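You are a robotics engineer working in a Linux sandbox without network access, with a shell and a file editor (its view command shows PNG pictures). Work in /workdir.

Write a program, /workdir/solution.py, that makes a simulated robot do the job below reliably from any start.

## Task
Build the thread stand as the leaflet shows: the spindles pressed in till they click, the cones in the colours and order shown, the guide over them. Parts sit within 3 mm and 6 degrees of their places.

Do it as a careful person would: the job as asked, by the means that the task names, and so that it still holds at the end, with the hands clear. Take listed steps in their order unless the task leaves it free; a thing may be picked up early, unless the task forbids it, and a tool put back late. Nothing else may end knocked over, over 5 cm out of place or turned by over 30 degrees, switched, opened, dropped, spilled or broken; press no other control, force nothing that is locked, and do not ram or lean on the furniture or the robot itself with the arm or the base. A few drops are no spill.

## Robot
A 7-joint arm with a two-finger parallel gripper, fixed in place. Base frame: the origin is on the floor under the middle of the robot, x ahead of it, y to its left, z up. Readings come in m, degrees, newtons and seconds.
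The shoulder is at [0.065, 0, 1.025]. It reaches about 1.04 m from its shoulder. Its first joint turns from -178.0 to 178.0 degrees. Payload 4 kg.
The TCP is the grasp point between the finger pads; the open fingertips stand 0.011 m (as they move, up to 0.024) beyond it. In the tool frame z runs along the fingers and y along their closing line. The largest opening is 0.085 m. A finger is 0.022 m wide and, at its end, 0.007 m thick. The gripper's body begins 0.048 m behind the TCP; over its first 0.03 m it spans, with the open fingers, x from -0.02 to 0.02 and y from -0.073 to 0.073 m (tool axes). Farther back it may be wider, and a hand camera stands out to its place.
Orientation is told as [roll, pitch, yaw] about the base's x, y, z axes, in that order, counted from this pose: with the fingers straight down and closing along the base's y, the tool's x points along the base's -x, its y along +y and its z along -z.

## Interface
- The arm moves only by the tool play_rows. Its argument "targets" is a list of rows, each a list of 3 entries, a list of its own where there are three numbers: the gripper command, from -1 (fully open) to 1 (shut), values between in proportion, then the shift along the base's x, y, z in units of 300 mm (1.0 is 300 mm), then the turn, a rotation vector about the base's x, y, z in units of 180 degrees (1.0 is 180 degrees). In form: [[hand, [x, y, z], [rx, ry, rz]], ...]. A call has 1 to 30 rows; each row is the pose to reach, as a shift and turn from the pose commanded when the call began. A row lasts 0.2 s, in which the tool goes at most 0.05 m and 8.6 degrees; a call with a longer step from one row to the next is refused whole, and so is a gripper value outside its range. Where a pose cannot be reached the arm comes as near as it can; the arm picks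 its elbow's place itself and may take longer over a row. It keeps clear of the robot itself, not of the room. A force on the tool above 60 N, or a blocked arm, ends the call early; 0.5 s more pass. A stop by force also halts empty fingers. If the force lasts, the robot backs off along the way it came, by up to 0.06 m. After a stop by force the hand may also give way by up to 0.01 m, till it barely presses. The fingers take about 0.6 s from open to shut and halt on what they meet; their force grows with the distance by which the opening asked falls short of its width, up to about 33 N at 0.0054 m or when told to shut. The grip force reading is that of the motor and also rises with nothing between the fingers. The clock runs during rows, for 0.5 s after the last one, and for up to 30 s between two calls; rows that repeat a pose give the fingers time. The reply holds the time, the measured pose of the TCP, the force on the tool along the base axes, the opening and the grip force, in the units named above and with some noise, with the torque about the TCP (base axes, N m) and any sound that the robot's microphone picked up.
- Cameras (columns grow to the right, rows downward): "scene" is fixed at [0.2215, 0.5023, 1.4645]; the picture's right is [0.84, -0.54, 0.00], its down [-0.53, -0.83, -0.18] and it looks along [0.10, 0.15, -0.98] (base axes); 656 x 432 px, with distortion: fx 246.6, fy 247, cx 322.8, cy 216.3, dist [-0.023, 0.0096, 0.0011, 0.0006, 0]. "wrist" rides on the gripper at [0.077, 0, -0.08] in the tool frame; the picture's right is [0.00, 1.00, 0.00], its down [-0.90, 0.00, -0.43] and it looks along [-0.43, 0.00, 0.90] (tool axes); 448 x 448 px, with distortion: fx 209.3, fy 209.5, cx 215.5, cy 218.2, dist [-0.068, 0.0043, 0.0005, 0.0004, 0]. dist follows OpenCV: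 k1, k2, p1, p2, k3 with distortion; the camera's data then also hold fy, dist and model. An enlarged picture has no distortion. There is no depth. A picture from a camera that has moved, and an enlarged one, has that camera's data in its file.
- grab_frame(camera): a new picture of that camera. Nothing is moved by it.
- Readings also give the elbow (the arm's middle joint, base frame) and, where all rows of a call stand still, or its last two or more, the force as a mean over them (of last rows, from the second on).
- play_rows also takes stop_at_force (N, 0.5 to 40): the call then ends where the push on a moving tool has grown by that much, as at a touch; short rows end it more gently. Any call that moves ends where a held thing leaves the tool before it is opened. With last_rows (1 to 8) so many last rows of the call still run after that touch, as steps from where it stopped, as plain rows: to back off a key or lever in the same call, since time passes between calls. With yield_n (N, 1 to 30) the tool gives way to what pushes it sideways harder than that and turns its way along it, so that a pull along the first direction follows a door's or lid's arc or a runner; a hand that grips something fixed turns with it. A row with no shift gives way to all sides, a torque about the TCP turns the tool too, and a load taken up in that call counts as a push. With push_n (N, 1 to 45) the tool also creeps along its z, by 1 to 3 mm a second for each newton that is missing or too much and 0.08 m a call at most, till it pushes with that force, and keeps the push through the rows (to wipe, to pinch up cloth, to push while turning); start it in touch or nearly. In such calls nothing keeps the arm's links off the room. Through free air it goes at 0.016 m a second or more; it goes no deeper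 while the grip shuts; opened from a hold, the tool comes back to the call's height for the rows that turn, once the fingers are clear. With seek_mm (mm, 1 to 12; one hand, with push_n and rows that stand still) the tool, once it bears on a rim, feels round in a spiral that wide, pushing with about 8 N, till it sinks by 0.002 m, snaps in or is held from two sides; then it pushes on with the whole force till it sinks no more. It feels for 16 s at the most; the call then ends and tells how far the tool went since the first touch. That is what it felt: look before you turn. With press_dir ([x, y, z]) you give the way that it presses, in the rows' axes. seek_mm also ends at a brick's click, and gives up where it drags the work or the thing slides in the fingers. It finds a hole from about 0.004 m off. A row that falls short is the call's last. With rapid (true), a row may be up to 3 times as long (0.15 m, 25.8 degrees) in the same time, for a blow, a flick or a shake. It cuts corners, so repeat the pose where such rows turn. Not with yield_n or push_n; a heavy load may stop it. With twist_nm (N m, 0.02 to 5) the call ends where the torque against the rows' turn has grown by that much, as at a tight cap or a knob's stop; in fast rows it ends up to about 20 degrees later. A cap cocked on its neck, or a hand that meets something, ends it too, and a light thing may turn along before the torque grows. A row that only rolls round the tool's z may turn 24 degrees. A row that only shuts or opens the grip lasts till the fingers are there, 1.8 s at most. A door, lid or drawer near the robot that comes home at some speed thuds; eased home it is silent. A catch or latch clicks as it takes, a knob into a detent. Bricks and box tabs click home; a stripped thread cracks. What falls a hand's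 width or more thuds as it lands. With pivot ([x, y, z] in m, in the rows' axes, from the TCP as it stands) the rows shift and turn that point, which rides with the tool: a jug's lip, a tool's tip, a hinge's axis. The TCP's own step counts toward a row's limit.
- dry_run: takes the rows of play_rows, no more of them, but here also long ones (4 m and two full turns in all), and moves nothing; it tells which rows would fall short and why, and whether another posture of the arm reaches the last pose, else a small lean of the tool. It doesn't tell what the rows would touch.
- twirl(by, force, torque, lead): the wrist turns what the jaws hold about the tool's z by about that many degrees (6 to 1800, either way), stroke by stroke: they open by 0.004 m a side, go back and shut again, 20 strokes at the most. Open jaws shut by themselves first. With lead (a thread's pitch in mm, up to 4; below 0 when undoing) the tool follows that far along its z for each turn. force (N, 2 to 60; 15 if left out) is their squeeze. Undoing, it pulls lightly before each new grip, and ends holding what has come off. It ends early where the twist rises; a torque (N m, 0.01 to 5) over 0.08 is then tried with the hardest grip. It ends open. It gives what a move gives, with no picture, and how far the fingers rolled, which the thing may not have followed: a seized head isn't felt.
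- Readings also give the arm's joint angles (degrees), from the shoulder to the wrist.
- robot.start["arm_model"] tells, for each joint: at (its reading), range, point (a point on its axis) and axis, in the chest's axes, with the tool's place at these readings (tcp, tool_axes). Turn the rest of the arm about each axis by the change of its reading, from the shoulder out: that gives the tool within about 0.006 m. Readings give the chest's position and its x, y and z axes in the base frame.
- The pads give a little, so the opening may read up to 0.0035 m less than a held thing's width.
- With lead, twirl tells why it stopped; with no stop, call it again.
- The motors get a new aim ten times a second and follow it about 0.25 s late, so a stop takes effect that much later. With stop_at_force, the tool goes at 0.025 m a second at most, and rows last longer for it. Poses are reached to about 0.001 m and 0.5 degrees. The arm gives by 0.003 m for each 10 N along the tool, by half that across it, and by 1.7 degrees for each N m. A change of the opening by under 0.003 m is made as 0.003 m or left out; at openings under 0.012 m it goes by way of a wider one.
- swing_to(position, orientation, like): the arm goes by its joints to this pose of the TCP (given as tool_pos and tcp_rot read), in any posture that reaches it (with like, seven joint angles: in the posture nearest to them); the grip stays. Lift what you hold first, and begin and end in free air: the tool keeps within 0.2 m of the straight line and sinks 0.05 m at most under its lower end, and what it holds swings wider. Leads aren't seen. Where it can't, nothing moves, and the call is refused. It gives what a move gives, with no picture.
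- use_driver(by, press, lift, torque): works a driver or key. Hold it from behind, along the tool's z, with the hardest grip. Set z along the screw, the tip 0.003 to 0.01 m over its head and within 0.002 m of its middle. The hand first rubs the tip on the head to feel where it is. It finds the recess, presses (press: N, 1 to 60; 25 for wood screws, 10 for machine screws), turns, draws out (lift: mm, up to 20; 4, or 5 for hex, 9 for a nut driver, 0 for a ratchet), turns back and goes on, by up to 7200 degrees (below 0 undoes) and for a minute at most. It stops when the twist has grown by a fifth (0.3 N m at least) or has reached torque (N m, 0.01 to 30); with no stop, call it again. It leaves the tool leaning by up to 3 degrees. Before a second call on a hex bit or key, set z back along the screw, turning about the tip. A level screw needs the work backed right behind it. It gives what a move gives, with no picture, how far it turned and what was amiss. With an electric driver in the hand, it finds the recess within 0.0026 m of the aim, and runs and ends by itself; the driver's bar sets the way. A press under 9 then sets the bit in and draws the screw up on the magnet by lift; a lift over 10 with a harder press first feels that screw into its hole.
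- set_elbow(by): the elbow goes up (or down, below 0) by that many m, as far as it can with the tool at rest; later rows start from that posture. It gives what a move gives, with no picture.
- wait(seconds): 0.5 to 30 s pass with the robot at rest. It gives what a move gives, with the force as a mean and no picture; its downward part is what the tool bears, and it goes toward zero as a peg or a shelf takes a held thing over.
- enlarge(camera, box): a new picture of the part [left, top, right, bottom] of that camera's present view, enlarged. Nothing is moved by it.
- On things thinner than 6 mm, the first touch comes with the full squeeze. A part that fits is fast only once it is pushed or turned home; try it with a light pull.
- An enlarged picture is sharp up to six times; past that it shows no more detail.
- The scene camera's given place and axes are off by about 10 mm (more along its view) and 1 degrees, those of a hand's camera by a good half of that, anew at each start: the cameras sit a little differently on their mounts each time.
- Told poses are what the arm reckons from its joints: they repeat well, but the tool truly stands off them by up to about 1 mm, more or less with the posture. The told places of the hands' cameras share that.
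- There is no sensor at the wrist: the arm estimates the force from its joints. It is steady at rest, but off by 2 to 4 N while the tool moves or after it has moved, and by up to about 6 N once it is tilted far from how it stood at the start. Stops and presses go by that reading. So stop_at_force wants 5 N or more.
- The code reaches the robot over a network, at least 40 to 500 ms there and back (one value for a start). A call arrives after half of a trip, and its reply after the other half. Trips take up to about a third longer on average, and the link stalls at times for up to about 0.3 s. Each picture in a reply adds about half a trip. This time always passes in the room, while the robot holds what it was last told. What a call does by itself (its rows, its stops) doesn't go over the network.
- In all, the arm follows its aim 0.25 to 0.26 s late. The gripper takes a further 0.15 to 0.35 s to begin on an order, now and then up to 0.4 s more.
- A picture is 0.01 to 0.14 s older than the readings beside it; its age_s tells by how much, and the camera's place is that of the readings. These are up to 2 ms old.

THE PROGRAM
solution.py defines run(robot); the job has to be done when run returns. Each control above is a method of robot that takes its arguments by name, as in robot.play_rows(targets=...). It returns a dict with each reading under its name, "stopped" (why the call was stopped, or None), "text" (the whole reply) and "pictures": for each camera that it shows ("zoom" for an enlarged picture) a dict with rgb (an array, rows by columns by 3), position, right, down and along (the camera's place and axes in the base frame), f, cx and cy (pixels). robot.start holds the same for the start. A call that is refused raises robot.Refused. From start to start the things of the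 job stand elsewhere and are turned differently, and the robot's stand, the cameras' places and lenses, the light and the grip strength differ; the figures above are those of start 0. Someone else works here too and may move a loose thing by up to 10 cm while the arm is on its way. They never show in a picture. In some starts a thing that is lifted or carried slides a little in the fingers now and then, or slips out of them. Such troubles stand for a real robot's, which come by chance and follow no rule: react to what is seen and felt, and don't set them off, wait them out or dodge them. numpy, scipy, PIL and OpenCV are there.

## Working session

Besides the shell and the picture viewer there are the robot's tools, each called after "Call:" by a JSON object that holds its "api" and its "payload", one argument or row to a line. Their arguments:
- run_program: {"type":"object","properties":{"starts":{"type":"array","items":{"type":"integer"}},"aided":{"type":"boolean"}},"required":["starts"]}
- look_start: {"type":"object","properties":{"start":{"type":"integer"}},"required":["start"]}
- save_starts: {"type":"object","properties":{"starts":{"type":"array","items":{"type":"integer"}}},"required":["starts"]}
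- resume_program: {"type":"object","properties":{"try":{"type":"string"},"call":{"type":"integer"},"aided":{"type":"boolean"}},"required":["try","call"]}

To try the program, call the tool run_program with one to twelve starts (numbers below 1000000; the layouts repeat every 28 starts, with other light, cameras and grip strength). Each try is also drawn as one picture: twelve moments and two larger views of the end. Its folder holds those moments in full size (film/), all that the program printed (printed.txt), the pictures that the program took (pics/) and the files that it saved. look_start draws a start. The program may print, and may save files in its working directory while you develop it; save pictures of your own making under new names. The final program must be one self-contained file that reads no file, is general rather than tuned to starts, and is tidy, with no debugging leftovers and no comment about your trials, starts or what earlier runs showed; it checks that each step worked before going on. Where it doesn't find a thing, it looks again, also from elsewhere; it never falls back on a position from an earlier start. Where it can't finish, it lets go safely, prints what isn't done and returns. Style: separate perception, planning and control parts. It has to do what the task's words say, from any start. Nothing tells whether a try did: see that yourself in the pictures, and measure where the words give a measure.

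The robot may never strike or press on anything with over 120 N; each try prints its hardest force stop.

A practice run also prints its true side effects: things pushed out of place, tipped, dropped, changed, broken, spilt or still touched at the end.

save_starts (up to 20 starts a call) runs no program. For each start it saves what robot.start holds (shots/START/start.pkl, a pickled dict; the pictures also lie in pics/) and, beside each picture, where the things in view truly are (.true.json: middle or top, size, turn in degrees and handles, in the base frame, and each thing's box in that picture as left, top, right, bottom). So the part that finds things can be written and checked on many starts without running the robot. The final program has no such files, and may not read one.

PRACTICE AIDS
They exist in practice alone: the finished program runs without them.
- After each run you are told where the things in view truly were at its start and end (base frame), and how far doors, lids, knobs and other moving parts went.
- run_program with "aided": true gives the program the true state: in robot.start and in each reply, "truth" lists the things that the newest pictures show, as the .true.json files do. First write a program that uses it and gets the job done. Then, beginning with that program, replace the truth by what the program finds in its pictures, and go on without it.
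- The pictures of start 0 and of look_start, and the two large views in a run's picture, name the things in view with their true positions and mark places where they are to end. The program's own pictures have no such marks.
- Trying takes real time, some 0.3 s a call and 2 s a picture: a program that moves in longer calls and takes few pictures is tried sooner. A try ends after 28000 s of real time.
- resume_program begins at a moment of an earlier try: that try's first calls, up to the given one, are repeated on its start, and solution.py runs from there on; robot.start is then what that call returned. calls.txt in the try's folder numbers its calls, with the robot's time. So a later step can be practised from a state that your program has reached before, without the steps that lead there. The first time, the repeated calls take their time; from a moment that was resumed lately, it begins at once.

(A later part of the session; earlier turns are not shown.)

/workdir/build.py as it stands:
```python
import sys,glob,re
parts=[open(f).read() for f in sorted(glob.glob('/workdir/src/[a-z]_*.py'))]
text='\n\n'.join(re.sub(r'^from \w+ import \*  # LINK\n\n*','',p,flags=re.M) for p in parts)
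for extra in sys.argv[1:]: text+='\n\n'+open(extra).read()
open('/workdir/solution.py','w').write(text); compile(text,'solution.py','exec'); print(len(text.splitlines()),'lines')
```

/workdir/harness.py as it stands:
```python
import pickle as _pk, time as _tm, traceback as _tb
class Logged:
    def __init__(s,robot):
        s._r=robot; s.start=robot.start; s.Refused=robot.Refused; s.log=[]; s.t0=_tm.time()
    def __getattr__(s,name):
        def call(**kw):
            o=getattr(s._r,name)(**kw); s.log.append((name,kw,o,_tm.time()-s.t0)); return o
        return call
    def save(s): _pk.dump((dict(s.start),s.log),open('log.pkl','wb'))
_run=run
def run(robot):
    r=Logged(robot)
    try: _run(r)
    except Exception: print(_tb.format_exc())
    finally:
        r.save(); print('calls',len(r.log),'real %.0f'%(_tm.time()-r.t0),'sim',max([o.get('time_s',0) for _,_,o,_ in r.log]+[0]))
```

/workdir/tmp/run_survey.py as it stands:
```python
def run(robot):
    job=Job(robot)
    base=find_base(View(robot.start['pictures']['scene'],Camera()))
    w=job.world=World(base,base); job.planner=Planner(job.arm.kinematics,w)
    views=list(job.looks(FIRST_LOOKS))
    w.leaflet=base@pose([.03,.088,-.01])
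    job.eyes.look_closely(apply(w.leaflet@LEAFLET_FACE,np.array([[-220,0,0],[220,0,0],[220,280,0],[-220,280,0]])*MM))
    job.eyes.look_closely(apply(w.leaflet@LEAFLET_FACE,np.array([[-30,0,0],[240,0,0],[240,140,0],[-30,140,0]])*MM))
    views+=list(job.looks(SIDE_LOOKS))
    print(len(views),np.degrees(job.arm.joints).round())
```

```bash
cd /workdir && cat src/e_planning.py
```

```text
from d_search import *  # LINK

# ======================================================================================================
# Planning
# ======================================================================================================

DOWNWARD = np.diag([1.0, -1.0, -1.0])    # tool axes with the fingers down and the camera toward +x
ROW_SHIFT, ROW_TURN = 46 * MM, 8 * DEG   # longest step of a row
HOVER = 70 * MM                          # how far the hand stands back along its fingers to look at a part
GAP = 12 * MM                            # room kept in transit
OPEN_TO_TAKE, OPEN_TO_LEAVE = 20, 13     # opening beyond a part's width, mm


class Kinematics:
    """The arm's joints, after the model that the robot gives."""

    def __init__(self, start):
        model = start["arm_model"]
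        chest = pose(start["chest position"], np.transpose(start["chest axes"]))
        self.zero, self.limits = np.radians(model["at"]), np.radians(model["range"])
        self.limits[3, 0] += 10 * DEG
        self.points, self.axes = apply(chest, model["point"]), unit(np.array(model["axis"]) @ chest[:3, :3].T)
        self.tool = chest @ pose(model["tcp"], np.transpose(model["tool_axes"]))
        self.shoulder = self.points[1]
        self.upper, self.fore, self.hand = np.linalg.norm(
            np.diff([*self.points[1::2], self.tool[:3, 3]], axis=0), axis=1)

    def forward(self, joints):
        """The tool's pose, and a point and the direction of each joint's axis."""
        turns = turn(self.axes * (joints - self.zero)[:, None])
        steps = pose(self.points - (turns @ self.points[..., None])[..., 0], turns)
        links = np.array(list(itertools.accumulate(steps, np.matmul)))
        points, axes = (links[:, :3, :3] @ np.stack([self.points, self.axes])[..., None])[..., 0]
        return links[-1] @ self.tool, points + links[:, :3, 3], axes

    def toward(self, joints, target):
        """The least change of the joints that brings the tool to a nearby target, to first order."""
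        tool, points, axes = self.forward(joints)
        rates = np.c_[np.cross(axes, tool[:3, 3] - points), 0.3 * axes].T
        error = np.r_[target[:3, 3] - tool[:3, 3], 0.3 * turn_between(tool, target)]
        return rates.T @ np.linalg.solve(rates @ rates.T + 1e-5 * np.eye(6), error)

    def follow(self, joints, tools):
        """The joints along closely spaced tool poses; None if they come near a limit or have to swerve."""
        path = []
        for tool in tools:
            step = self.toward(joints, tool)
            joints = joints + step
            joints = joints + self.toward(joints, tool)
            room = np.minimum(joints - self.limits[:, 0], self.limits[:, 1] - joints)
            if room.min() < 6 * DEG or np.abs(step).max() > 28 * DEG:
                return None
            path.append(joints)

    def posture(self, tool):
        """Joints for a tool pose with the elbow high, as the arm comes to it from straight ahead."""
        way = tool[:3, 3] - self.shoulder
        joints = np.r_[np.arctan2(way[1], way[0]), np.radians([15, 0, 95, 0, 50, 0])]
        path = self.follow(joints, self.sweep([self.forward(joints)[0], tool]))
        return None if path is None else path[-1]

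    def links(self, joints):
        """Balls (x, y, z, radius) along the forearm and the upper arm's lower end."""
        points = self.forward(joints)[1]
        return np.c_[points[3] + (points[5] - points[3]) * np.linspace(0, 1, 6)[:, None], np.full(6, 60 * MM)]

    def bearing(self, tools):
        """Tool poses as place, lean of the fingers from straight down (x, y), and the camera's heading, unwrapped
        such that a blend of two bearings never rolls the camera past the robot, where the last joint ends."""
        way = tools[..., :3, 2]
        lean = unit(np.cross(-UP, way)) * angle_between(-UP, way)[..., None]
        front = (turn(-lean) @ tools[..., :3, :1])[..., 0]
        out = tools[..., :3, 3] - self.shoulder
        outward = np.arctan2(out[..., 1], out[..., 0])
        roll = (np.arctan2(front[..., 1], front[..., 0]) - outward + np.pi) % (2 * np.pi) - np.pi
        return np.concatenate([tools[..., :3, 3], lean[..., :2], (outward + roll)[..., None]], axis=-1), roll

    def sweep(self, stops, eased=False, pace=1.0):
        """Tool poses, a row apart, through the given ones (the first left out); eased ones start and end gently."""
        poses = []
        for a, b in itertools.pairwise(self.bearing(np.array(stops))[0]):
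            rows = max(np.linalg.norm((b - a)[:3]) / (ROW_SHIFT * pace), np.linalg.norm((b - a)[3:]) / ROW_TURN)
            count = int(np.ceil(1.5 * rows + 0.6 if eased else rows + 1e-6))
            shares = np.arange(1, count + 1)[:, None] / count
            mix = a + (b - a) * (shares ** 2 * (3 - 2 * shares) if eased else shares)
            poses.append(pose(mix[:, :3], turn(mix[:, 3:] * (1, 1, 0)) @ turn(mix[:, 3:] * UP) @ DOWNWARD))
        return np.concatenate(poses)

    def strain(self, tools):
        """How awkward tool poses are for the arm: about 0 at ease, 1 and more near its limits, infinite beyond."""
        ray = tools[..., :3, 3] - self.hand * tools[..., :3, 2] - self.shoulder
        reach = np.linalg.norm(ray, axis=-1)
        dip = np.arccos(np.clip((self.fore ** 2 + reach ** 2 - self.upper ** 2) / (2 * self.fore * reach), -1, 1))
        forearm = (turn(unit(np.cross(UP, ray)) * dip[..., None]) @ ray[..., None])[..., 0]
        bend, roll = angle_between(forearm, tools[..., :3, 2]), np.abs(self.bearing(tools)[1])
        full = self.upper + self.fore
        shares = np.stack([(reach - 0.88 * full) / (0.105 * full), (0.40 - reach) / 0.12, (bend / DEG - 80) / 30,
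                           (0.30 - np.hypot(ray[..., 0], ray[..., 1])) / 0.14, (roll / DEG - 60) / 108])
        cost = 1.5 * (np.maximum(shares, 0) ** 2).sum(0) + np.maximum(1 - bend / (25 * DEG), 0) + 0.1 * roll
        return np.where(shares.max(0) < 1, cost, np.inf)


def clearance(balls, frames, bodies, enough=30 * MM):
    """For each frame, the least distance of its balls from the bodies (capped at `enough`)."""
    points = apply(frames, balls[:, :3])
    least = np.full(points.shape[:-1], enough)
    radii = np.broadcast_to(balls[:, 3], least.shape)
    flat = points.reshape(-1, 3)
    low, high, reach = flat.min(0), flat.max(0), enough + balls[:, 3].max()
    for shape, frame in bodies:
        corners = apply(frame, shape.corners)
        if (corners.min(0) > high + reach).any() or (corners.max(0) < low - reach).any():
            continue
        near = ((points > corners.min(0) - (enough + radii)[..., None])
                & (points < corners.max(0) + (enough + radii)[..., None])).all(-1)
        if near.any():
            least[near] = np.minimum(least[near], shape.distance(apply(inverse(frame), points[near])) - radii[near])
    return least.min(-1)


@dataclass
class Load:
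    """What moves with the tool: the hand at an opening (mm), and perhaps a part at a pose in the tool's frame."""
    width: float
    part: Part = None
    held: np.ndarray = None

    @property
    def balls(self):
        balls = hand_shape(int(round(self.width))).balls
        if self.part is None:
            return balls
        carried = self.part.kind.shape.balls
        return np.vstack([balls, np.c_[apply(self.held, carried[:, :3]), carried[:, 3]]])


@dataclass
class Grip:
    """A way to hold a part: the tool's pose in the part's frame, the part's width there (mm), and a demerit."""
    tool: np.ndarray
    width: float
    cost: float = 0.0


@lru_cache(maxsize=None)
def grips_for(kind):
    """All grips in which nothing but the pads touches the part, the best first."""
    grips = []
    tilts = kind.tilt + np.r_[-180:-20:12, -18:19:6, 28:120:10]
    for (rank, (height, width)), tilt, bite in itertools.product(enumerate(kind.holds), tilts * DEG, kind.bites):
        sine, cosine = max(abs(np.sin(tilt)), 1e-6), abs(np.cos(tilt))
        overlap = min(12, (bite - 11 * cosine) / sine)
        if abs(tilt) > 130 * DEG or bite < 8 * sine * cosine or overlap < -9 or (overlap == 12 and bite < 12):
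            continue
        axes = turn(-EY * tilt) @ DOWNWARD
        tool = turn_about_z(90 * DEG) @ raised(pose(UP * height * MM, axes), (overlap - fingertip(width)) * MM)
        if clearance(hand_shape(width + 4).balls, tool, [(kind.shape, np.eye(4))]) > 0.4 * MM:
            awkward = abs(tilt / DEG - kind.tilt) / 25 + (tilt < -10 * DEG)
            grips.append(Grip(tool, width, awkward + 0.7 * rank + 3 * (bite < max(kind.bites))))
    return sorted(grips, key=lambda grip: grip.cost)


def turn_about_z(angle):
    return pose(axes=turn(np.multiply.outer(angle, UP)))


def likenesses(kind, either_end=False):
    """The turns in its own frame after which a part looks the same."""
    count = kind.turns or 24
    turns = turn_about_z(np.arange(count) * 2 * np.pi / count)
    if either_end and kind.reversible:
        return np.concatenate([turns, pose(2 * kind.shape.middle, turn(EX * np.pi)) @ turns])
    return turns


class Planner:
    """Chooses grips, viewpoints and ways for the arm among the known things."""

    def __init__(self, kinematics, world):
        self.arm, self.world = kinematics, world
        column = Shape(lathe([(-1000, 130), (60, 130)]))
        self.robot_body = [(column, pose(kinematics.shoulder * (0, 0, 1)))]

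    def route(self, joints, start, goal, load):
        """A free way from one tool pose to another, as its stops and the joints at its end; None if there is none."""
        bodies = self.world.bodies(load.part) + self.robot_body
        balls = load.balls
        at_ends = min(clearance(balls, np.array([start, goal]), bodies).min() - 1.5 * MM, GAP)
        cruise = self.world.board[2, 3] + (55 if load.part else 130) * MM
        far = np.linalg.norm((goal - start)[:2, 3]) > 80 * MM
        for stops in self.detours(start, goal):
            sweeps = [self.arm.sweep(pair, pace=0.35) for pair in itertools.pairwise(stops)]
            level = np.concatenate(sweeps[1:-1] or sweeps)
            if far and len(stops) > 2 and apply(level, balls[:, :3])[..., 2].min() < cruise:
                continue
            if (far and len(stops) == 2) or clearance(balls, level, bodies).min() < (GAP if far else at_ends):
                continue
            if clearance(balls, np.concatenate([sweeps[0], sweeps[-1]]), bodies).min() < at_ends:
                continue
            path = self.follow(joints, stops)
            if path is not None:
                return stops, path[-1]
        return None

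    def detours(self, start, goal):
        """Ways to try: straight, then up, across and down at growing heights, with or without a bend."""
        yield [start, goal]
        bearings = self.arm.bearing(np.array([start, goal]))[0]
        middle = self.arm.sweep([start, goal], pace=0.2)
        middle = middle[len(middle) // 2]
        toward_board = self.world.board[:3, 1] * -70 * MM
        outward = unit((middle[:3, 3] - self.arm.shoulder) * (1, 1, 0)) * 110 * MM
        for rise, bend in sorted(itertools.product(np.r_[0:120:20, 120:330:40] * MM, range(4)),
                                 key=lambda way: way[0] + 70 * MM * (way[1] > 0)):
            level = bearings[:, 2].max() + rise
            over = [shifted(tool, UP * (level - tool[2, 3])) for tool in (start, middle, goal)]
            via = [shifted(over[1], (toward_board, outward, -outward)[bend - 1])] if bend else []
            stops = [start, over[0], *via, over[2], goal]
            if np.isfinite(self.arm.strain(np.array(stops[1:-1]))).all() or rise == 0:
                yield stops

    def follow(self, joints, stops):
        """The joints along straight moves through the stops, if the arm gets there with its links clear."""
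        path = self.arm.follow(joints, self.arm.sweep(stops))
        if path is None:
            return None
        links = np.vstack([self.arm.links(joints) for joints in path[::-2]])
        return path if clearance(links, np.eye(4), self.world.bodies()) > GAP else None

    def viewpoints(self, aim, eye, roll, mount):
        """Tool poses, best first, from which the camera looks at a point from about the given place.

        roll: wished heading of the camera's side of the hand, counted from the way out from the robot.
        mount: the camera's pose in the tool's frame.
        """
        swerves = np.array(list(itertools.product(np.r_[-36:37:12] * DEG, repeat=2)))
        swerves, spins, scales = (np.array(a) for a in zip(*itertools.product(
            swerves, np.arange(18) * 20 * DEG, (1.0, 0.85, 1.15))))
        axes = axes_from(aim - eye, EX) @ turn(np.c_[swerves, 0 * spins]) @ turn(spins[:, None] * UP)
        places = aim - axes[..., 2] * np.linalg.norm(aim - eye) * scales[:, None]
        tools = pose(places, axes @ turn(EX * -13 * DEG)) @ inverse(mount)
        cost = (self.arm.strain(tools) + (swerves ** 2).sum(1) / (18 * DEG) ** 2 + 5 * np.abs(scales - 1)
                + ((self.arm.bearing(tools)[1] - roll) / (40 * DEG)) ** 2)
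        tools = tools[np.argsort(cost)[:min(200, np.isfinite(cost).sum())]]
        if not len(tools):
            return tools
        return tools[clearance(Load(85).balls, tools, self.world.bodies() + self.robot_body) > 1.5 * GAP]

    def stances(self, grip, frames, part, opening, lift):
        """Tool poses that hold a part at the frames by a grip, and a demerit for each (infinite: impossible).

        The hand has to come and go along its fingers at the opening, and to move by `lift` while it holds.
        """
        tools = frames @ grip.tool
        backed = np.stack([raised(tools, -back) for back in np.linspace(0, HOVER, 4)], axis=1)
        lifted = np.stack([shifted(tools, lift * share) for share in (0, 0.15, 0.5, 1)], axis=1)
        cost = np.max([self.arm.strain(poses) for poses in (tools, backed[:, -1], lifted[:, -1])], axis=0)
        for bodies, wanted, weight in ((self.world.fixtures(), 4 * MM, 0.6),
                                       (self.world.things(part) + self.robot_body, 12 * MM, 5.0)):
            for width, poses in ((grip.width + opening, backed), (grip.width, lifted)):
                open_ = np.flatnonzero(np.isfinite(cost))
                if len(open_):
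                    room = clearance(Load(width).balls, poses[open_], bodies, wanted).min(1)
                    cost[open_] += np.where(room > 0.25 * wanted, weight * (1 - room / wanted) ** 2, np.inf)
        return tools, cost

    def takings(self, grip, part, frame):
        frames = frame @ likenesses(part.kind, either_end=True)
        return (frames, *self.stances(grip, frames, part, OPEN_TO_TAKE, UP * 45 * MM))

    def leavings(self, grip, part, frame, entry):
        frames = frame @ likenesses(part.kind)
        return (frames, *self.stances(grip, frames, part, OPEN_TO_LEAVE, UP * (entry + 2 * GAP)))

    def transfers(self, part, start, goal, entry):
        """Ways to take a part at one pose and leave it at another, the best first."""
        found = []
        for grip in grips_for(part.kind):
            if len(found) > 20 and grip.cost > min(way.cost for way in found) + 0.8:
                break
            sources, takes, take_costs = self.takings(grip, part, start)
            if not np.isfinite(take_costs).any():
                continue
            _, leaves, leave_costs = self.leavings(grip, part, goal, entry)
            for i, k in itertools.product(np.argsort(take_costs)[:4], np.argsort(leave_costs)[:3]):
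                swing = np.linalg.norm(np.diff(self.arm.bearing(np.array([takes[i], leaves[k]]))[0][:, 3:], axis=0))
                cost = grip.cost + take_costs[i] + leave_costs[k] + 0.15 * swing
                if np.isfinite(cost):
                    found.append(Transfer(grip, sources[i], takes[i], leaves[k], entry, cost))
        return sorted(found, key=lambda way: way.cost)

    def rehearse(self, joints, tool, part, way):
        """Whether the arm, from these joints, can carry out the whole of a transfer."""
        hover, lifted = raised(way.take, -HOVER), shifted(way.take, UP * 45 * MM)
        coming = self.route(joints, tool, hover, Load(way.grip.width + OPEN_TO_TAKE))
        taking = coming and self.follow(coming[1], [hover, way.take, lifted])
        load = Load(way.grip.width, part, inverse(way.grip.tool))
        return taking is not None and self.delivers(taking[-1], lifted, way.leave, way.entry, load)

    def delivers(self, joints, tool, leave, entry, load):
        above = shifted(leave, UP * (entry + 1.5 * GAP))
        going = self.route(joints, tool, above, load)
        return going is not None and self.follow(going[1], [above, leave, raised(leave, -HOVER)]) is not None


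@dataclass
class Transfer:
    """A grip, the part's pose as the grip has it, the tool poses of taking and leaving, and the last straight travel."""
    grip: Grip
    source: np.ndarray
    take: np.ndarray
    leave: np.ndarray
    entry: float
    cost: float
```

```bash
cd /workdir && cat src/f_control.py src/g_job.py dv.py fake.py
```

```text
from e_planning import *  # LINK

# ======================================================================================================
# Control
# ======================================================================================================

READ_AXES = np.diag([-1.0, 1.0, -1.0])   # the tool's axes where its orientation reads 0, 0, 0
FULL_WIDTH = 85


class Setback(Exception):
    """A step didn't work out, and can be tried again after a new look."""


class Arm:
    """Moves the tool and the fingers, and keeps the latest readings."""

    def __init__(self, robot):
        self.robot, self.kinematics = robot, Kinematics(robot.start)
        self.note(robot.start)
        self.aim, self.fingers = self.pose, 1 - 2 * min(self.width / FULL_WIDTH, 1)

    def note(self, reply):
        axes = Rotation.from_euler("xyz", reply["tcp_rot"], degrees=True).as_matrix() @ READ_AXES
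        self.pose, self.joints = pose(reply["tool_pos"], axes), np.radians(reply["joint angles"])
        self.width, self.force = reply["width"] / MM, np.array(reply["wrist_force"])
        self.stopped, self.heard = reply["stopped"], str(reply.get("heard") or "")

    def play(self, tools, **options):
        """Runs through tool poses that are a row apart. Returns whether it got to the last one without a stop."""
        for first in range(0, len(tools), 30):
            batch = tools[first:first + 30]
            shifts, turns = (batch[:, :3, 3] - self.aim[:3, 3]) / 0.3, turn_between(self.aim, batch) / np.pi
            rows = [[float(self.fingers), shift.tolist(), turn_.tolist()] for shift, turn_ in zip(shifts, turns)]
            self.note(self.robot.play_rows(targets=rows, **options))
            self.aim = self.pose if self.stopped else batch[-1]
            if self.stopped:
                return False
        return True

    def move(self, stops, pace=1.0):
        """Goes through the stops in free air and comes to rest."""
        stops = [self.aim, *stops]
        stops = stops[:1] + [b for a, b in itertools.pairwise(stops) if np.abs(a - b).max() > 1e-5]
        tools = self.kinematics.sweep(stops, eased=True, pace=pace) if len(stops) > 1 else np.array(stops)
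        arrived = self.play(np.concatenate([tools, tools[-1:]]))
        miss = np.linalg.norm((self.pose - self.aim)[:3, 3])
        if miss > 1.2 * MM or np.linalg.norm(turn_between(self.pose, self.aim)) > 0.5 * DEG:
            self.aim = self.pose
        if not arrived or miss > 10 * MM:
            raise Setback(f"the arm was held up ({self.stopped})")

    def settle_at(self, tool):
        """Brings the measured pose to a nearby one, whatever it differs by from the commanded pose."""
        for _ in range(3):
            self.move([pose(tool[:3, 3] + (self.aim - self.pose)[:3, 3],
                            turn(turn_between(self.pose, tool)) @ self.aim[:3, :3])], pace=0.5)
            if np.linalg.norm((self.pose - tool)[:3, 3]) < 0.3 * MM:
                break

    def feel(self, way, depths, force):
        """Goes straight through the depths along a direction. Returns whether it met nothing on the way."""
        return self.play(shifted(self.aim, np.multiply.outer(depths, way)), stop_at_force=force)

    def shift(self, by):
        """A short straight step, in touch or not."""
        return self.play(np.array([shifted(self.aim, by)] * 2))

    def open_to(self, width):
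        self.fingers = 1 - 2 * min(width / FULL_WIDTH, 1)
        self.play(self.aim[None])

    def shut(self):
        self.fingers = 1
        self.play(np.array([self.aim] * 2))

    def swing(self, tool, joints):
        """Goes by the joints to a pose and a posture."""
        angles = Rotation.from_matrix(tool[:3, :3] @ READ_AXES).as_euler("xyz", degrees=True)
        try:
            self.note(self.robot.swing_to(position=tool[:3, 3].tolist(), orientation=angles.tolist(),
                                          like=np.degrees(joints).tolist()))
        except self.robot.Refused as refusal:
            raise Setback(f"the arm can't change its posture ({refusal})") from refusal
        self.aim = self.pose


class Eyes:
    """Takes pictures with the hand's camera and the fixed one."""

    def __init__(self, robot, arm):
        self.robot, self.arm, self.camera = robot, arm, Camera()
        self.first = View(robot.start["pictures"]["wrist"], self.camera, arm.pose, self.hand())

    @property
    def mount(self):
        """The hand camera's pose in the tool's frame."""
        return inverse(self.first.tool) @ self.first.pose

    def hand(self):
        return hand_shape(int(round(self.arm.width)))

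    def from_pose(self, tool):
        """A stand-in for the view from a tool pose, to tell what it would show."""
        return self.first.carried(tool, self.hand())

    def view(self, reply):
        view = View(*reply["pictures"].values(), self.camera)
        view.tool = view.told @ inverse(self.first.told) @ self.first.tool
        view.covers = [(self.hand(), view.tool)]
        return view

    def look(self):
        return self.view(self.robot.grab_frame(camera="wrist"))

    def look_closely(self, points, detail=0.0):
        """An enlarged picture that holds the points, with pixels no finer than `detail` (m) there."""
        view = self.from_pose(self.arm.pose)
        pixels = np.clip(view.project(points), 0, view.size)
        finest = detail / view.pixel_size(points.mean(0)) * view.size.min()
        side = int(np.clip(max(np.ptp(pixels, axis=0).max() + 24, finest), view.size.min() / 5.5, view.size.min()))
        corner = np.clip((pixels.min(0) + pixels.max(0) - side) / 2, 0, view.size - side).astype(int)
        return self.view(self.robot.enlarge(camera="wrist", box=[*corner.tolist(), *(corner + side).tolist()]))

    def look_from_above(self):
        return View(self.robot.grab_frame(camera="scene")["pictures"]["scene"], Camera())
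from f_control import *  # LINK

# ======================================================================================================
# The job
# ======================================================================================================

# Viewpoints in the base's frame: the point looked at and the camera's place (mm), and the hand's roll (degrees).
FIRST_LOOKS = [((0, -30, 0), (0, -70, 440), 0), ((30, 110, 90), (30, -190, 420), 0)]
SIDE_LOOKS = [((-190, -40, 20), (-270, -70, 340), 60), ((170, -50, 0), (260, -90, 300), -70),
              ((0, -70, 0), (150, -200, 240), 0)]


class Job:
    def __init__(self, robot):
        self.arm = Arm(robot)
        self.eyes = Eyes(robot, self.arm)
        self.world = self.planner = None

    def go_look(self, aim, eye, roll):
        for tool in self.planner.viewpoints(aim, eye, roll, self.eyes.mount)[:12]:
            way = self.planner.route(self.arm.joints, self.arm.aim, tool, Load(self.arm.width))
            if way:
                self.arm.move(way[0][1:])
                return self.eyes.look()
        return None

    def looks(self, stations):
        for aim, eye, roll in stations:
            view = self.go_look(*apply(self.world.board, np.array([aim, eye]) * MM), roll * DEG)
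            if view:
                yield view
import sys,pickle,cv2,time,json,numpy as np
from d_search import *
from mont import mont
np.set_printoptions(suppress=True,linewidth=170,precision=2)
def S(x): return nudge(np.r_[np.array(x[:3])*MM,np.array(x[3:6])*DEG])
def fmt(T): 
    s=step_of(T); return np.round(np.r_[s[:3]/MM,s[3:]/DEG],2)
def overlay(v,items,scale=1.5,covers=(),hand=False):
    im=cv2.resize((255*(v.rgb[...,::-1]/255.)**0.7).astype(np.uint8),None,fx=scale,fy=scale,interpolation=cv2.INTER_CUBIC)
    px=lambda u:tuple(int(x) for x in np.round(((u+.5)*scale-.5)*16))
    for sh,T in items:
        o=Outline(v,sh,T,[c for c in covers if c[1] is not T])
        if len(o.local):
            for u,s in zip(o.pixels,o.support()): cv2.circle(im,px(u),18,(0,255,0) if s>0.4 else (0,0,255),-1,cv2.LINE_AA,4)
    if hand:
        for sh,T in v.covers:
            for p in sh.pieces:
                if isinstance(p,Box):
                    for a,b in p.lines(None):
                        P=apply(T,a+(b-a)*np.linspace(0,1,8)[:,None])
                        if apply(inverse(v.pose),P)[:,2].min()>0.005: cv2.polylines(im,[np.array([px(u) for u in v.project(P)],np.int32)],False,(255,255,0),1,cv2.LINE_AA,4)
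    return im
def oldviews(run,idx,cam):
    L=pickle.load(open(f'runs/{run}/log.pkl','rb'))
    return [View(L[i]['pic'],cam,pose(L[i]['p'],L[i]['R']),hand_shape(round(L[i]['width']*1e3))) for i in idx]
KINDS={'spindle':SPINDLES,'cone holder':HOLDERS,'mast':MASTS,'thread guide':GUIDES}
def kind_of(t):
    return CONES if 'thread cone' in t['name'] else KINDS.get(t['name'])
def true_pose(t,lean=None):
    """upright or lying (approximate)"""
    k=kind_of(t); R=turn(UP*t['yaw']*DEG)
    if t['tilt']>=45: R=R@turn(EX*-t['tilt']*DEG)
    return pose(np.array(t['centre'])-R@k.shape.middle,R)
STARTS=list(range(29))+[34,37,55,56,62]
def truths(s):
    th={}
    for c in ('scene','wrist'):
        for t in json.load(open(f'shots/{s}/pics/000_{c}.true.json'))['things']: th[(t['name'],tuple(t['centre']))]=t
    return list(th.values())
def true_base(th):
    for t in th:
        R=turn(UP*t['yaw']*DEG)
        if 'stand base' in t['name']: return pose([*t['centre'][:2],.75],R)
    for t in th:
        R=turn(UP*t['yaw']*DEG)
        if 'board' in t['name']: return pose([*t['centre'][:2],.75],R)@pose([0,.078,0])
    sp=[t for t in th if t['name']=='spindle']; R=turn(UP*sp[0]['yaw']*DEG)
    return pose([*np.mean([t['centre'] for t in sp],0)[:2],.75],R)@pose([-.2495,-.027,0])
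from dv import *
from g_job import *
class Fake:
    """kinematics only"""
    class Refused(Exception): pass
    def __init__(s,start):
        s.start=start; s.K=Kinematics(start); s.q=np.radians(start['joint angles']); s.aim=s.K.forward(s.q)[0]; s.w=0.085; s.t=0; s.qs=[]
        s.off=np.array(start['tool_pos'])-s.aim[:3,3]
    def reply(s):
        T=s.K.forward(s.q)[0]
        return dict(tool_pos=T[:3,3]+s.off,tcp_rot=Rotation.from_matrix(T[:3,:3]@READ_AXES).as_euler('xyz',degrees=True),width=s.w,wrist_force=[0,0,0],stopped=None,**{'joint angles':np.degrees(s.q)})
    def play_rows(s,targets,**kw):
        last=s.aim
        for h,d,r in targets:
            T=pose(s.aim[:3,3]+np.array(d)*.3,turn(np.array(r)*np.pi)@s.aim[:3,:3])
            assert np.linalg.norm((T-last)[:3,3])<0.05 and np.linalg.norm(turn_between(last,T))<8.6*DEG,(np.linalg.norm((T-last)[:3,3]),np.linalg.norm(turn_between(last,T))/DEG)
            for _ in range(3): s.q=s.q+s.K.toward(s.q,T)
            s.qs.append(s.q); last=T; s.t+=.2; s.w=0.085*(1-h)/2
        s.aim=last; s.t+=.6
        return s.reply()
    def swing_to(s,position,orientation,like):
        s.t+=np.abs(np.degrees(s.q)-like).max()/20+1; s.q=np.radians(like); s.aim=s.K.forward(s.q)[0]; return s.reply()
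    def grab_frame(s,camera): return dict(pictures={camera:s.start['pictures'][camera]})
    def enlarge(s,camera,box): return s.grab_frame(camera)
```

```bash
cd /workdir && python3 build.py tmp/run_survey.py harness.py
```

```text
1181 lines
```

Call:
{"api": "run_program", "payload": {
  "starts": [0,6,18,22],
  "aided": true
}}

```text
start 0: the program ran to its end; ended at 31 s after 13 calls; force stops 0; side effects: none; picture: runs/012_start0/film.png
truly, at the start (base frame, m): cone holder middle [0.295, 0.337, 0.77], turned 129.0 degrees; white thread cone middle [-0.003, 0.714, 0.805], turned 73.0 degrees; cone holder middle [0.404, 0.177, 0.766], turned 115.0 degrees; red thread cone middle [0.219, 0.862, 0.761], turned -59.0 degrees; cone holder middle [0.389, 0.372, 0.77], turned -45.0 degrees; yellow thread cone middle [-0.07, 0.632, 0.805], turned 146.0 degrees; cone holder middle [0.451, 0.31, 0.77], turned -45.0 degrees; blue thread cone middle [0.115, 0.705, 0.805], turned -19.0 degrees; mast middle [0.222, 0.505, 0.764], turned -132.0 degrees; thread guide middle [0.169, 0.452, 0.77], turned -45.0 degrees; spindle middle [0.437, 0.458, 0.805], turned -45.0 degrees; spindle middle [0.467, 0.428, 0.805], turned -45.0 degrees; spindle middle [0.498, 0.398, 0.805], turned -45.0 degrees; spindle middle [0.528, 0.367, 0.805], turned -45.0 degrees; green thread cone middle [0.065, 0.766, 0.805], turned -45.0 degrees; thread stand job board middle [0.232, 0.515, 0.758], turned -45.0 degrees
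truly, at the end (base frame, m): cone holder middle [0.295, 0.337, 0.77], turned 129.0 degrees; white thread cone middle [-0.003, 0.714, 0.805], turned 73.0 degrees; cone holder middle [0.404, 0.177, 0.766], turned 115.0 degrees; red thread cone middle [0.219, 0.862, 0.761], turned -59.0 degrees; cone holder middle [0.389, 0.372, 0.77], turned -45.0 degrees; yellow thread cone middle [-0.07, 0.632, 0.805], turned 146.0 degrees; cone holder middle [0.451, 0.31, 0.77], turned -45.0 degrees; blue thread cone middle [0.115, 0.705, 0.805], turned -19.0 degrees; mast middle [0.222, 0.505, 0.764], turned -132.0 degrees; thread guide middle [0.169, 0.452, 0.77], turned -45.0 degrees; spindle middle [0.437, 0.458, 0.805], turned -45.0 degrees; spindle middle [0.467, 0.428, 0.805], turned -45.0 degrees; spindle middle [0.498, 0.398, 0.805], turned -45.0 degrees; spindle middle [0.528, 0.367, 0.805], turned -45.0 degrees; thread stand job board middle [0.232, 0.515, 0.758], turned -45.0 degrees; thread stand base middle [0.287, 0.57, 0.773], turned -45.0 degrees
5 [ 36.  11. -26. 121. -17.  25.  24.]
calls 13 real 84 sim 30.1

start 6: the program ran to its end; ended at 31 s after 13 calls; force stops 0; side effects: none; picture: runs/012_start6/film.png
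truly, at the start (base frame, m): cone holder middle [0.365, 0.322, 0.77], turned -176.0 degrees; white thread cone middle [0.021, 0.639, 0.805], turned -147.0 degrees; cone holder middle [0.463, 0.181, 0.768], turned -22.0 degrees; red thread cone middle [0.259, 0.883, 0.761], turned -44.0 degrees; cone holder middle [0.459, 0.372, 0.77], turned -45.0 degrees; yellow thread cone middle [0.09, 0.6, 0.805], turned -45.0 degrees; cone holder middle [0.542, 0.308, 0.77], turned 169.0 degrees; blue thread cone middle [0.162, 0.693, 0.805], turned -128.0 degrees; mast middle [0.293, 0.505, 0.764], turned -132.0 degrees; thread guide middle [0.223, 0.441, 0.757], turned 136.0 degrees; spindle middle [0.508, 0.458, 0.805], turned -45.0 degrees; spindle middle [0.538, 0.428, 0.805], turned -45.0 degrees; spindle middle [0.568, 0.398, 0.805], turned -45.0 degrees; spindle middle [0.599, 0.367, 0.805], turned -45.0 degrees; thread stand job board middle [0.302, 0.515, 0.758], turned -45.0 degrees; thread stand base middle [0.358, 0.57, 0.773], turned -45.0 degrees
truly, at the end (base frame, m): cone holder middle [0.365, 0.322, 0.77], turned -176.0 degrees; white thread cone middle [0.021, 0.639, 0.805], turned -147.0 degrees; cone holder middle [0.463, 0.181, 0.768], turned -22.0 degrees; red thread cone middle [0.259, 0.883, 0.761], turned -44.0 degrees; cone holder middle [0.459, 0.372, 0.77], turned -45.0 degrees; yellow thread cone middle [0.09, 0.6, 0.805], turned -45.0 degrees; cone holder middle [0.542, 0.308, 0.77], turned 169.0 degrees; blue thread cone middle [0.162, 0.693, 0.805], turned -128.0 degrees; mast middle [0.293, 0.505, 0.764], turned -132.0 degrees; thread guide middle [0.223, 0.441, 0.757], turned 136.0 degrees; spindle middle [0.508, 0.458, 0.805],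 turned -45.0 degrees; spindle middle [0.538, 0.428, 0.805], turned -45.0 degrees; spindle middle [0.568, 0.398, 0.805], turned -45.0 degrees; spindle middle [0.599, 0.367, 0.805], turned -45.0 degrees; thread stand job board middle [0.302, 0.515, 0.758], turned -45.0 degrees; thread stand base middle [0.358, 0.57, 0.773], turned -45.0 degrees
5 [ 22.  19.  -8. 118. -53.  42.  63.]
calls 13 real 85 sim 30.8

start 18: the program ran to its end; ended at 26 s after 13 calls; force stops 0; side effects: none; picture: runs/012_start18/film.png
truly, at the start (base frame, m): cone holder middle [0.286, 0.381, 0.77], turned 51.0 degrees; white thread cone middle [-0.043, 0.748, 0.805], turned 30.0 degrees; cone holder middle [0.374, 0.294, 0.77], turned -138.0 degrees; red thread cone middle [0.157, 0.808, 0.805], turned -45.0 degrees; cone holder middle [0.411, 0.476, 0.77], turned -140.0 degrees; yellow thread cone middle [0.02, 0.67, 0.805], turned -45.0 degrees; cone holder middle [0.454, 0.368, 0.77], turned 71.0 degrees; blue thread cone middle [0.102, 0.74, 0.805], turned 133.0 degrees; mast middle [0.222, 0.576, 0.764], turned -131.0 degrees; thread guide middle [0.167, 0.554, 0.757], turned -45.0 degrees; spindle middle [0.437, 0.529, 0.805], turned -45.0 degrees; spindle middle [0.467, 0.499, 0.805], turned -45.0 degrees; spindle middle [0.498, 0.468, 0.805], turned -45.0 degrees; spindle middle [0.528, 0.438, 0.805], turned -45.0 degrees
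truly, at the end (base frame, m): cone holder middle [0.286, 0.381, 0.77], turned 51.0 degrees; white thread cone middle [-0.043, 0.748, 0.805], turned 30.0 degrees; cone holder middle [0.374, 0.294, 0.77], turned -138.0 degrees; red thread cone middle [0.157, 0.808, 0.805], turned -45.0 degrees; cone holder middle [0.411, 0.476, 0.77], turned -140.0 degrees; yellow thread cone middle [0.02, 0.67, 0.805], turned -45.0 degrees; cone holder middle [0.454, 0.368, 0.77], turned 71.0 degrees; blue thread cone middle [0.102, 0.74, 0.805], turned 133.0 degrees; mast middle [0.222, 0.576, 0.764], turned -131.0 degrees; thread guide middle [0.167, 0.554, 0.757], turned -45.0 degrees; spindle middle [0.437, 0.529, 0.805], turned -45.0 degrees; spindle middle [0.467, 0.499, 0.805], turned -45.0 degrees; spindle middle [0.498, 0.468, 0.805], turned -45.0 degrees; spindle middle [0.528, 0.438, 0.805], turned -45.0 degrees; thread stand job board middle [0.232, 0.586, 0.758], turned -45.0 degrees; thread stand base middle [0.287, 0.641, 0.773], turned -45.0 degrees
5 [ 35.  18.  -7. 116. -56.  42.  74.]
calls 13 real 72 sim 25.3

start 22: the program ran to its end; ended at 31 s after 13 calls; force stops 0; side effects: none; picture: runs/012_start22/film.png
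truly, at the start (base frame, m): cone holder middle [0.702, 0.036, 0.77], turned -11.0 degrees; white thread cone middle [0.741, -0.462, 0.805], turned 105.0 degrees; cone holder middle [0.704, 0.209, 0.766], turned 130.0 degrees; red thread cone middle [0.453, -0.44, 0.795], turned 83.0 degrees; cone holder middle [0.587, 0.099, 0.77], turned -54.0 degrees; yellow thread cone middle [0.738, -0.38, 0.805], turned -169.0 degrees; cone holder middle [0.59, 0.213, 0.766], turned -24.0 degrees; blue thread cone middle [0.57, -0.36, 0.805], turned 40.0 degrees; mast middle [0.636, -0.15, 0.764], turned 3.0 degrees; thread guide middle [0.711, -0.15, 0.77], turned 90.0 degrees; spindle middle [0.517, 0.035, 0.805], turned 90.0 degrees; spindle middle [0.517, 0.078, 0.805], turned 90.0 degrees; spindle middle [0.517, 0.121, 0.805], turned 90.0 degrees; spindle middle [0.517, 0.164, 0.805], turned 90.0 degrees; thread stand leaflet middle [0.364, -0.087, 0.873], turned 90.0 degrees
truly, at the end (base frame, m): cone holder middle [0.702, 0.036, 0.77], turned -11.0 degrees; white thread cone middle [0.741, -0.462, 0.805], turned 105.0 degrees; cone holder middle [0.704, 0.209, 0.766], turned 130.0 degrees; red thread cone middle [0.453, -0.44, 0.795], turned 83.0 degrees; cone holder middle [0.587, 0.099, 0.77], turned -54.0 degrees; yellow thread cone middle [0.738, -0.38, 0.805], turned -169.0 degrees; cone holder middle [0.59, 0.213, 0.766], turned -24.0 degrees; blue thread cone middle [0.57, -0.36, 0.805], turned 40.0 degrees; mast middle [0.636, -0.15, 0.764], turned 3.0 degrees; thread guide middle [0.711, -0.15, 0.77], turned 90.0 degrees; spindle middle [0.517, 0.035, 0.805], turned 90.0 degrees; spindle middle [0.517, 0.078, 0.805], turned 90.0 degrees; spindle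 middle [0.517, 0.121, 0.805], turned 90.0 degrees; spindle middle [0.517, 0.164, 0.805], turned 90.0 degrees; thread stand job board middle [0.622, -0.15, 0.758], turned 90.0 degrees; thread stand base middle [0.544, -0.15, 0.773], turned 90.0 degrees
5 [33. 45. 42. 75.  2. 69.  8.]
calls 13 real 86 sim 30.4
```

```bash
cd /workdir && ls runs
```

```text
002_start1
004_start0
005_start0
006_start0
008_start0
009_start0
010_start0
011_start0
012_start0
012_start18
012_start22
012_start6
```

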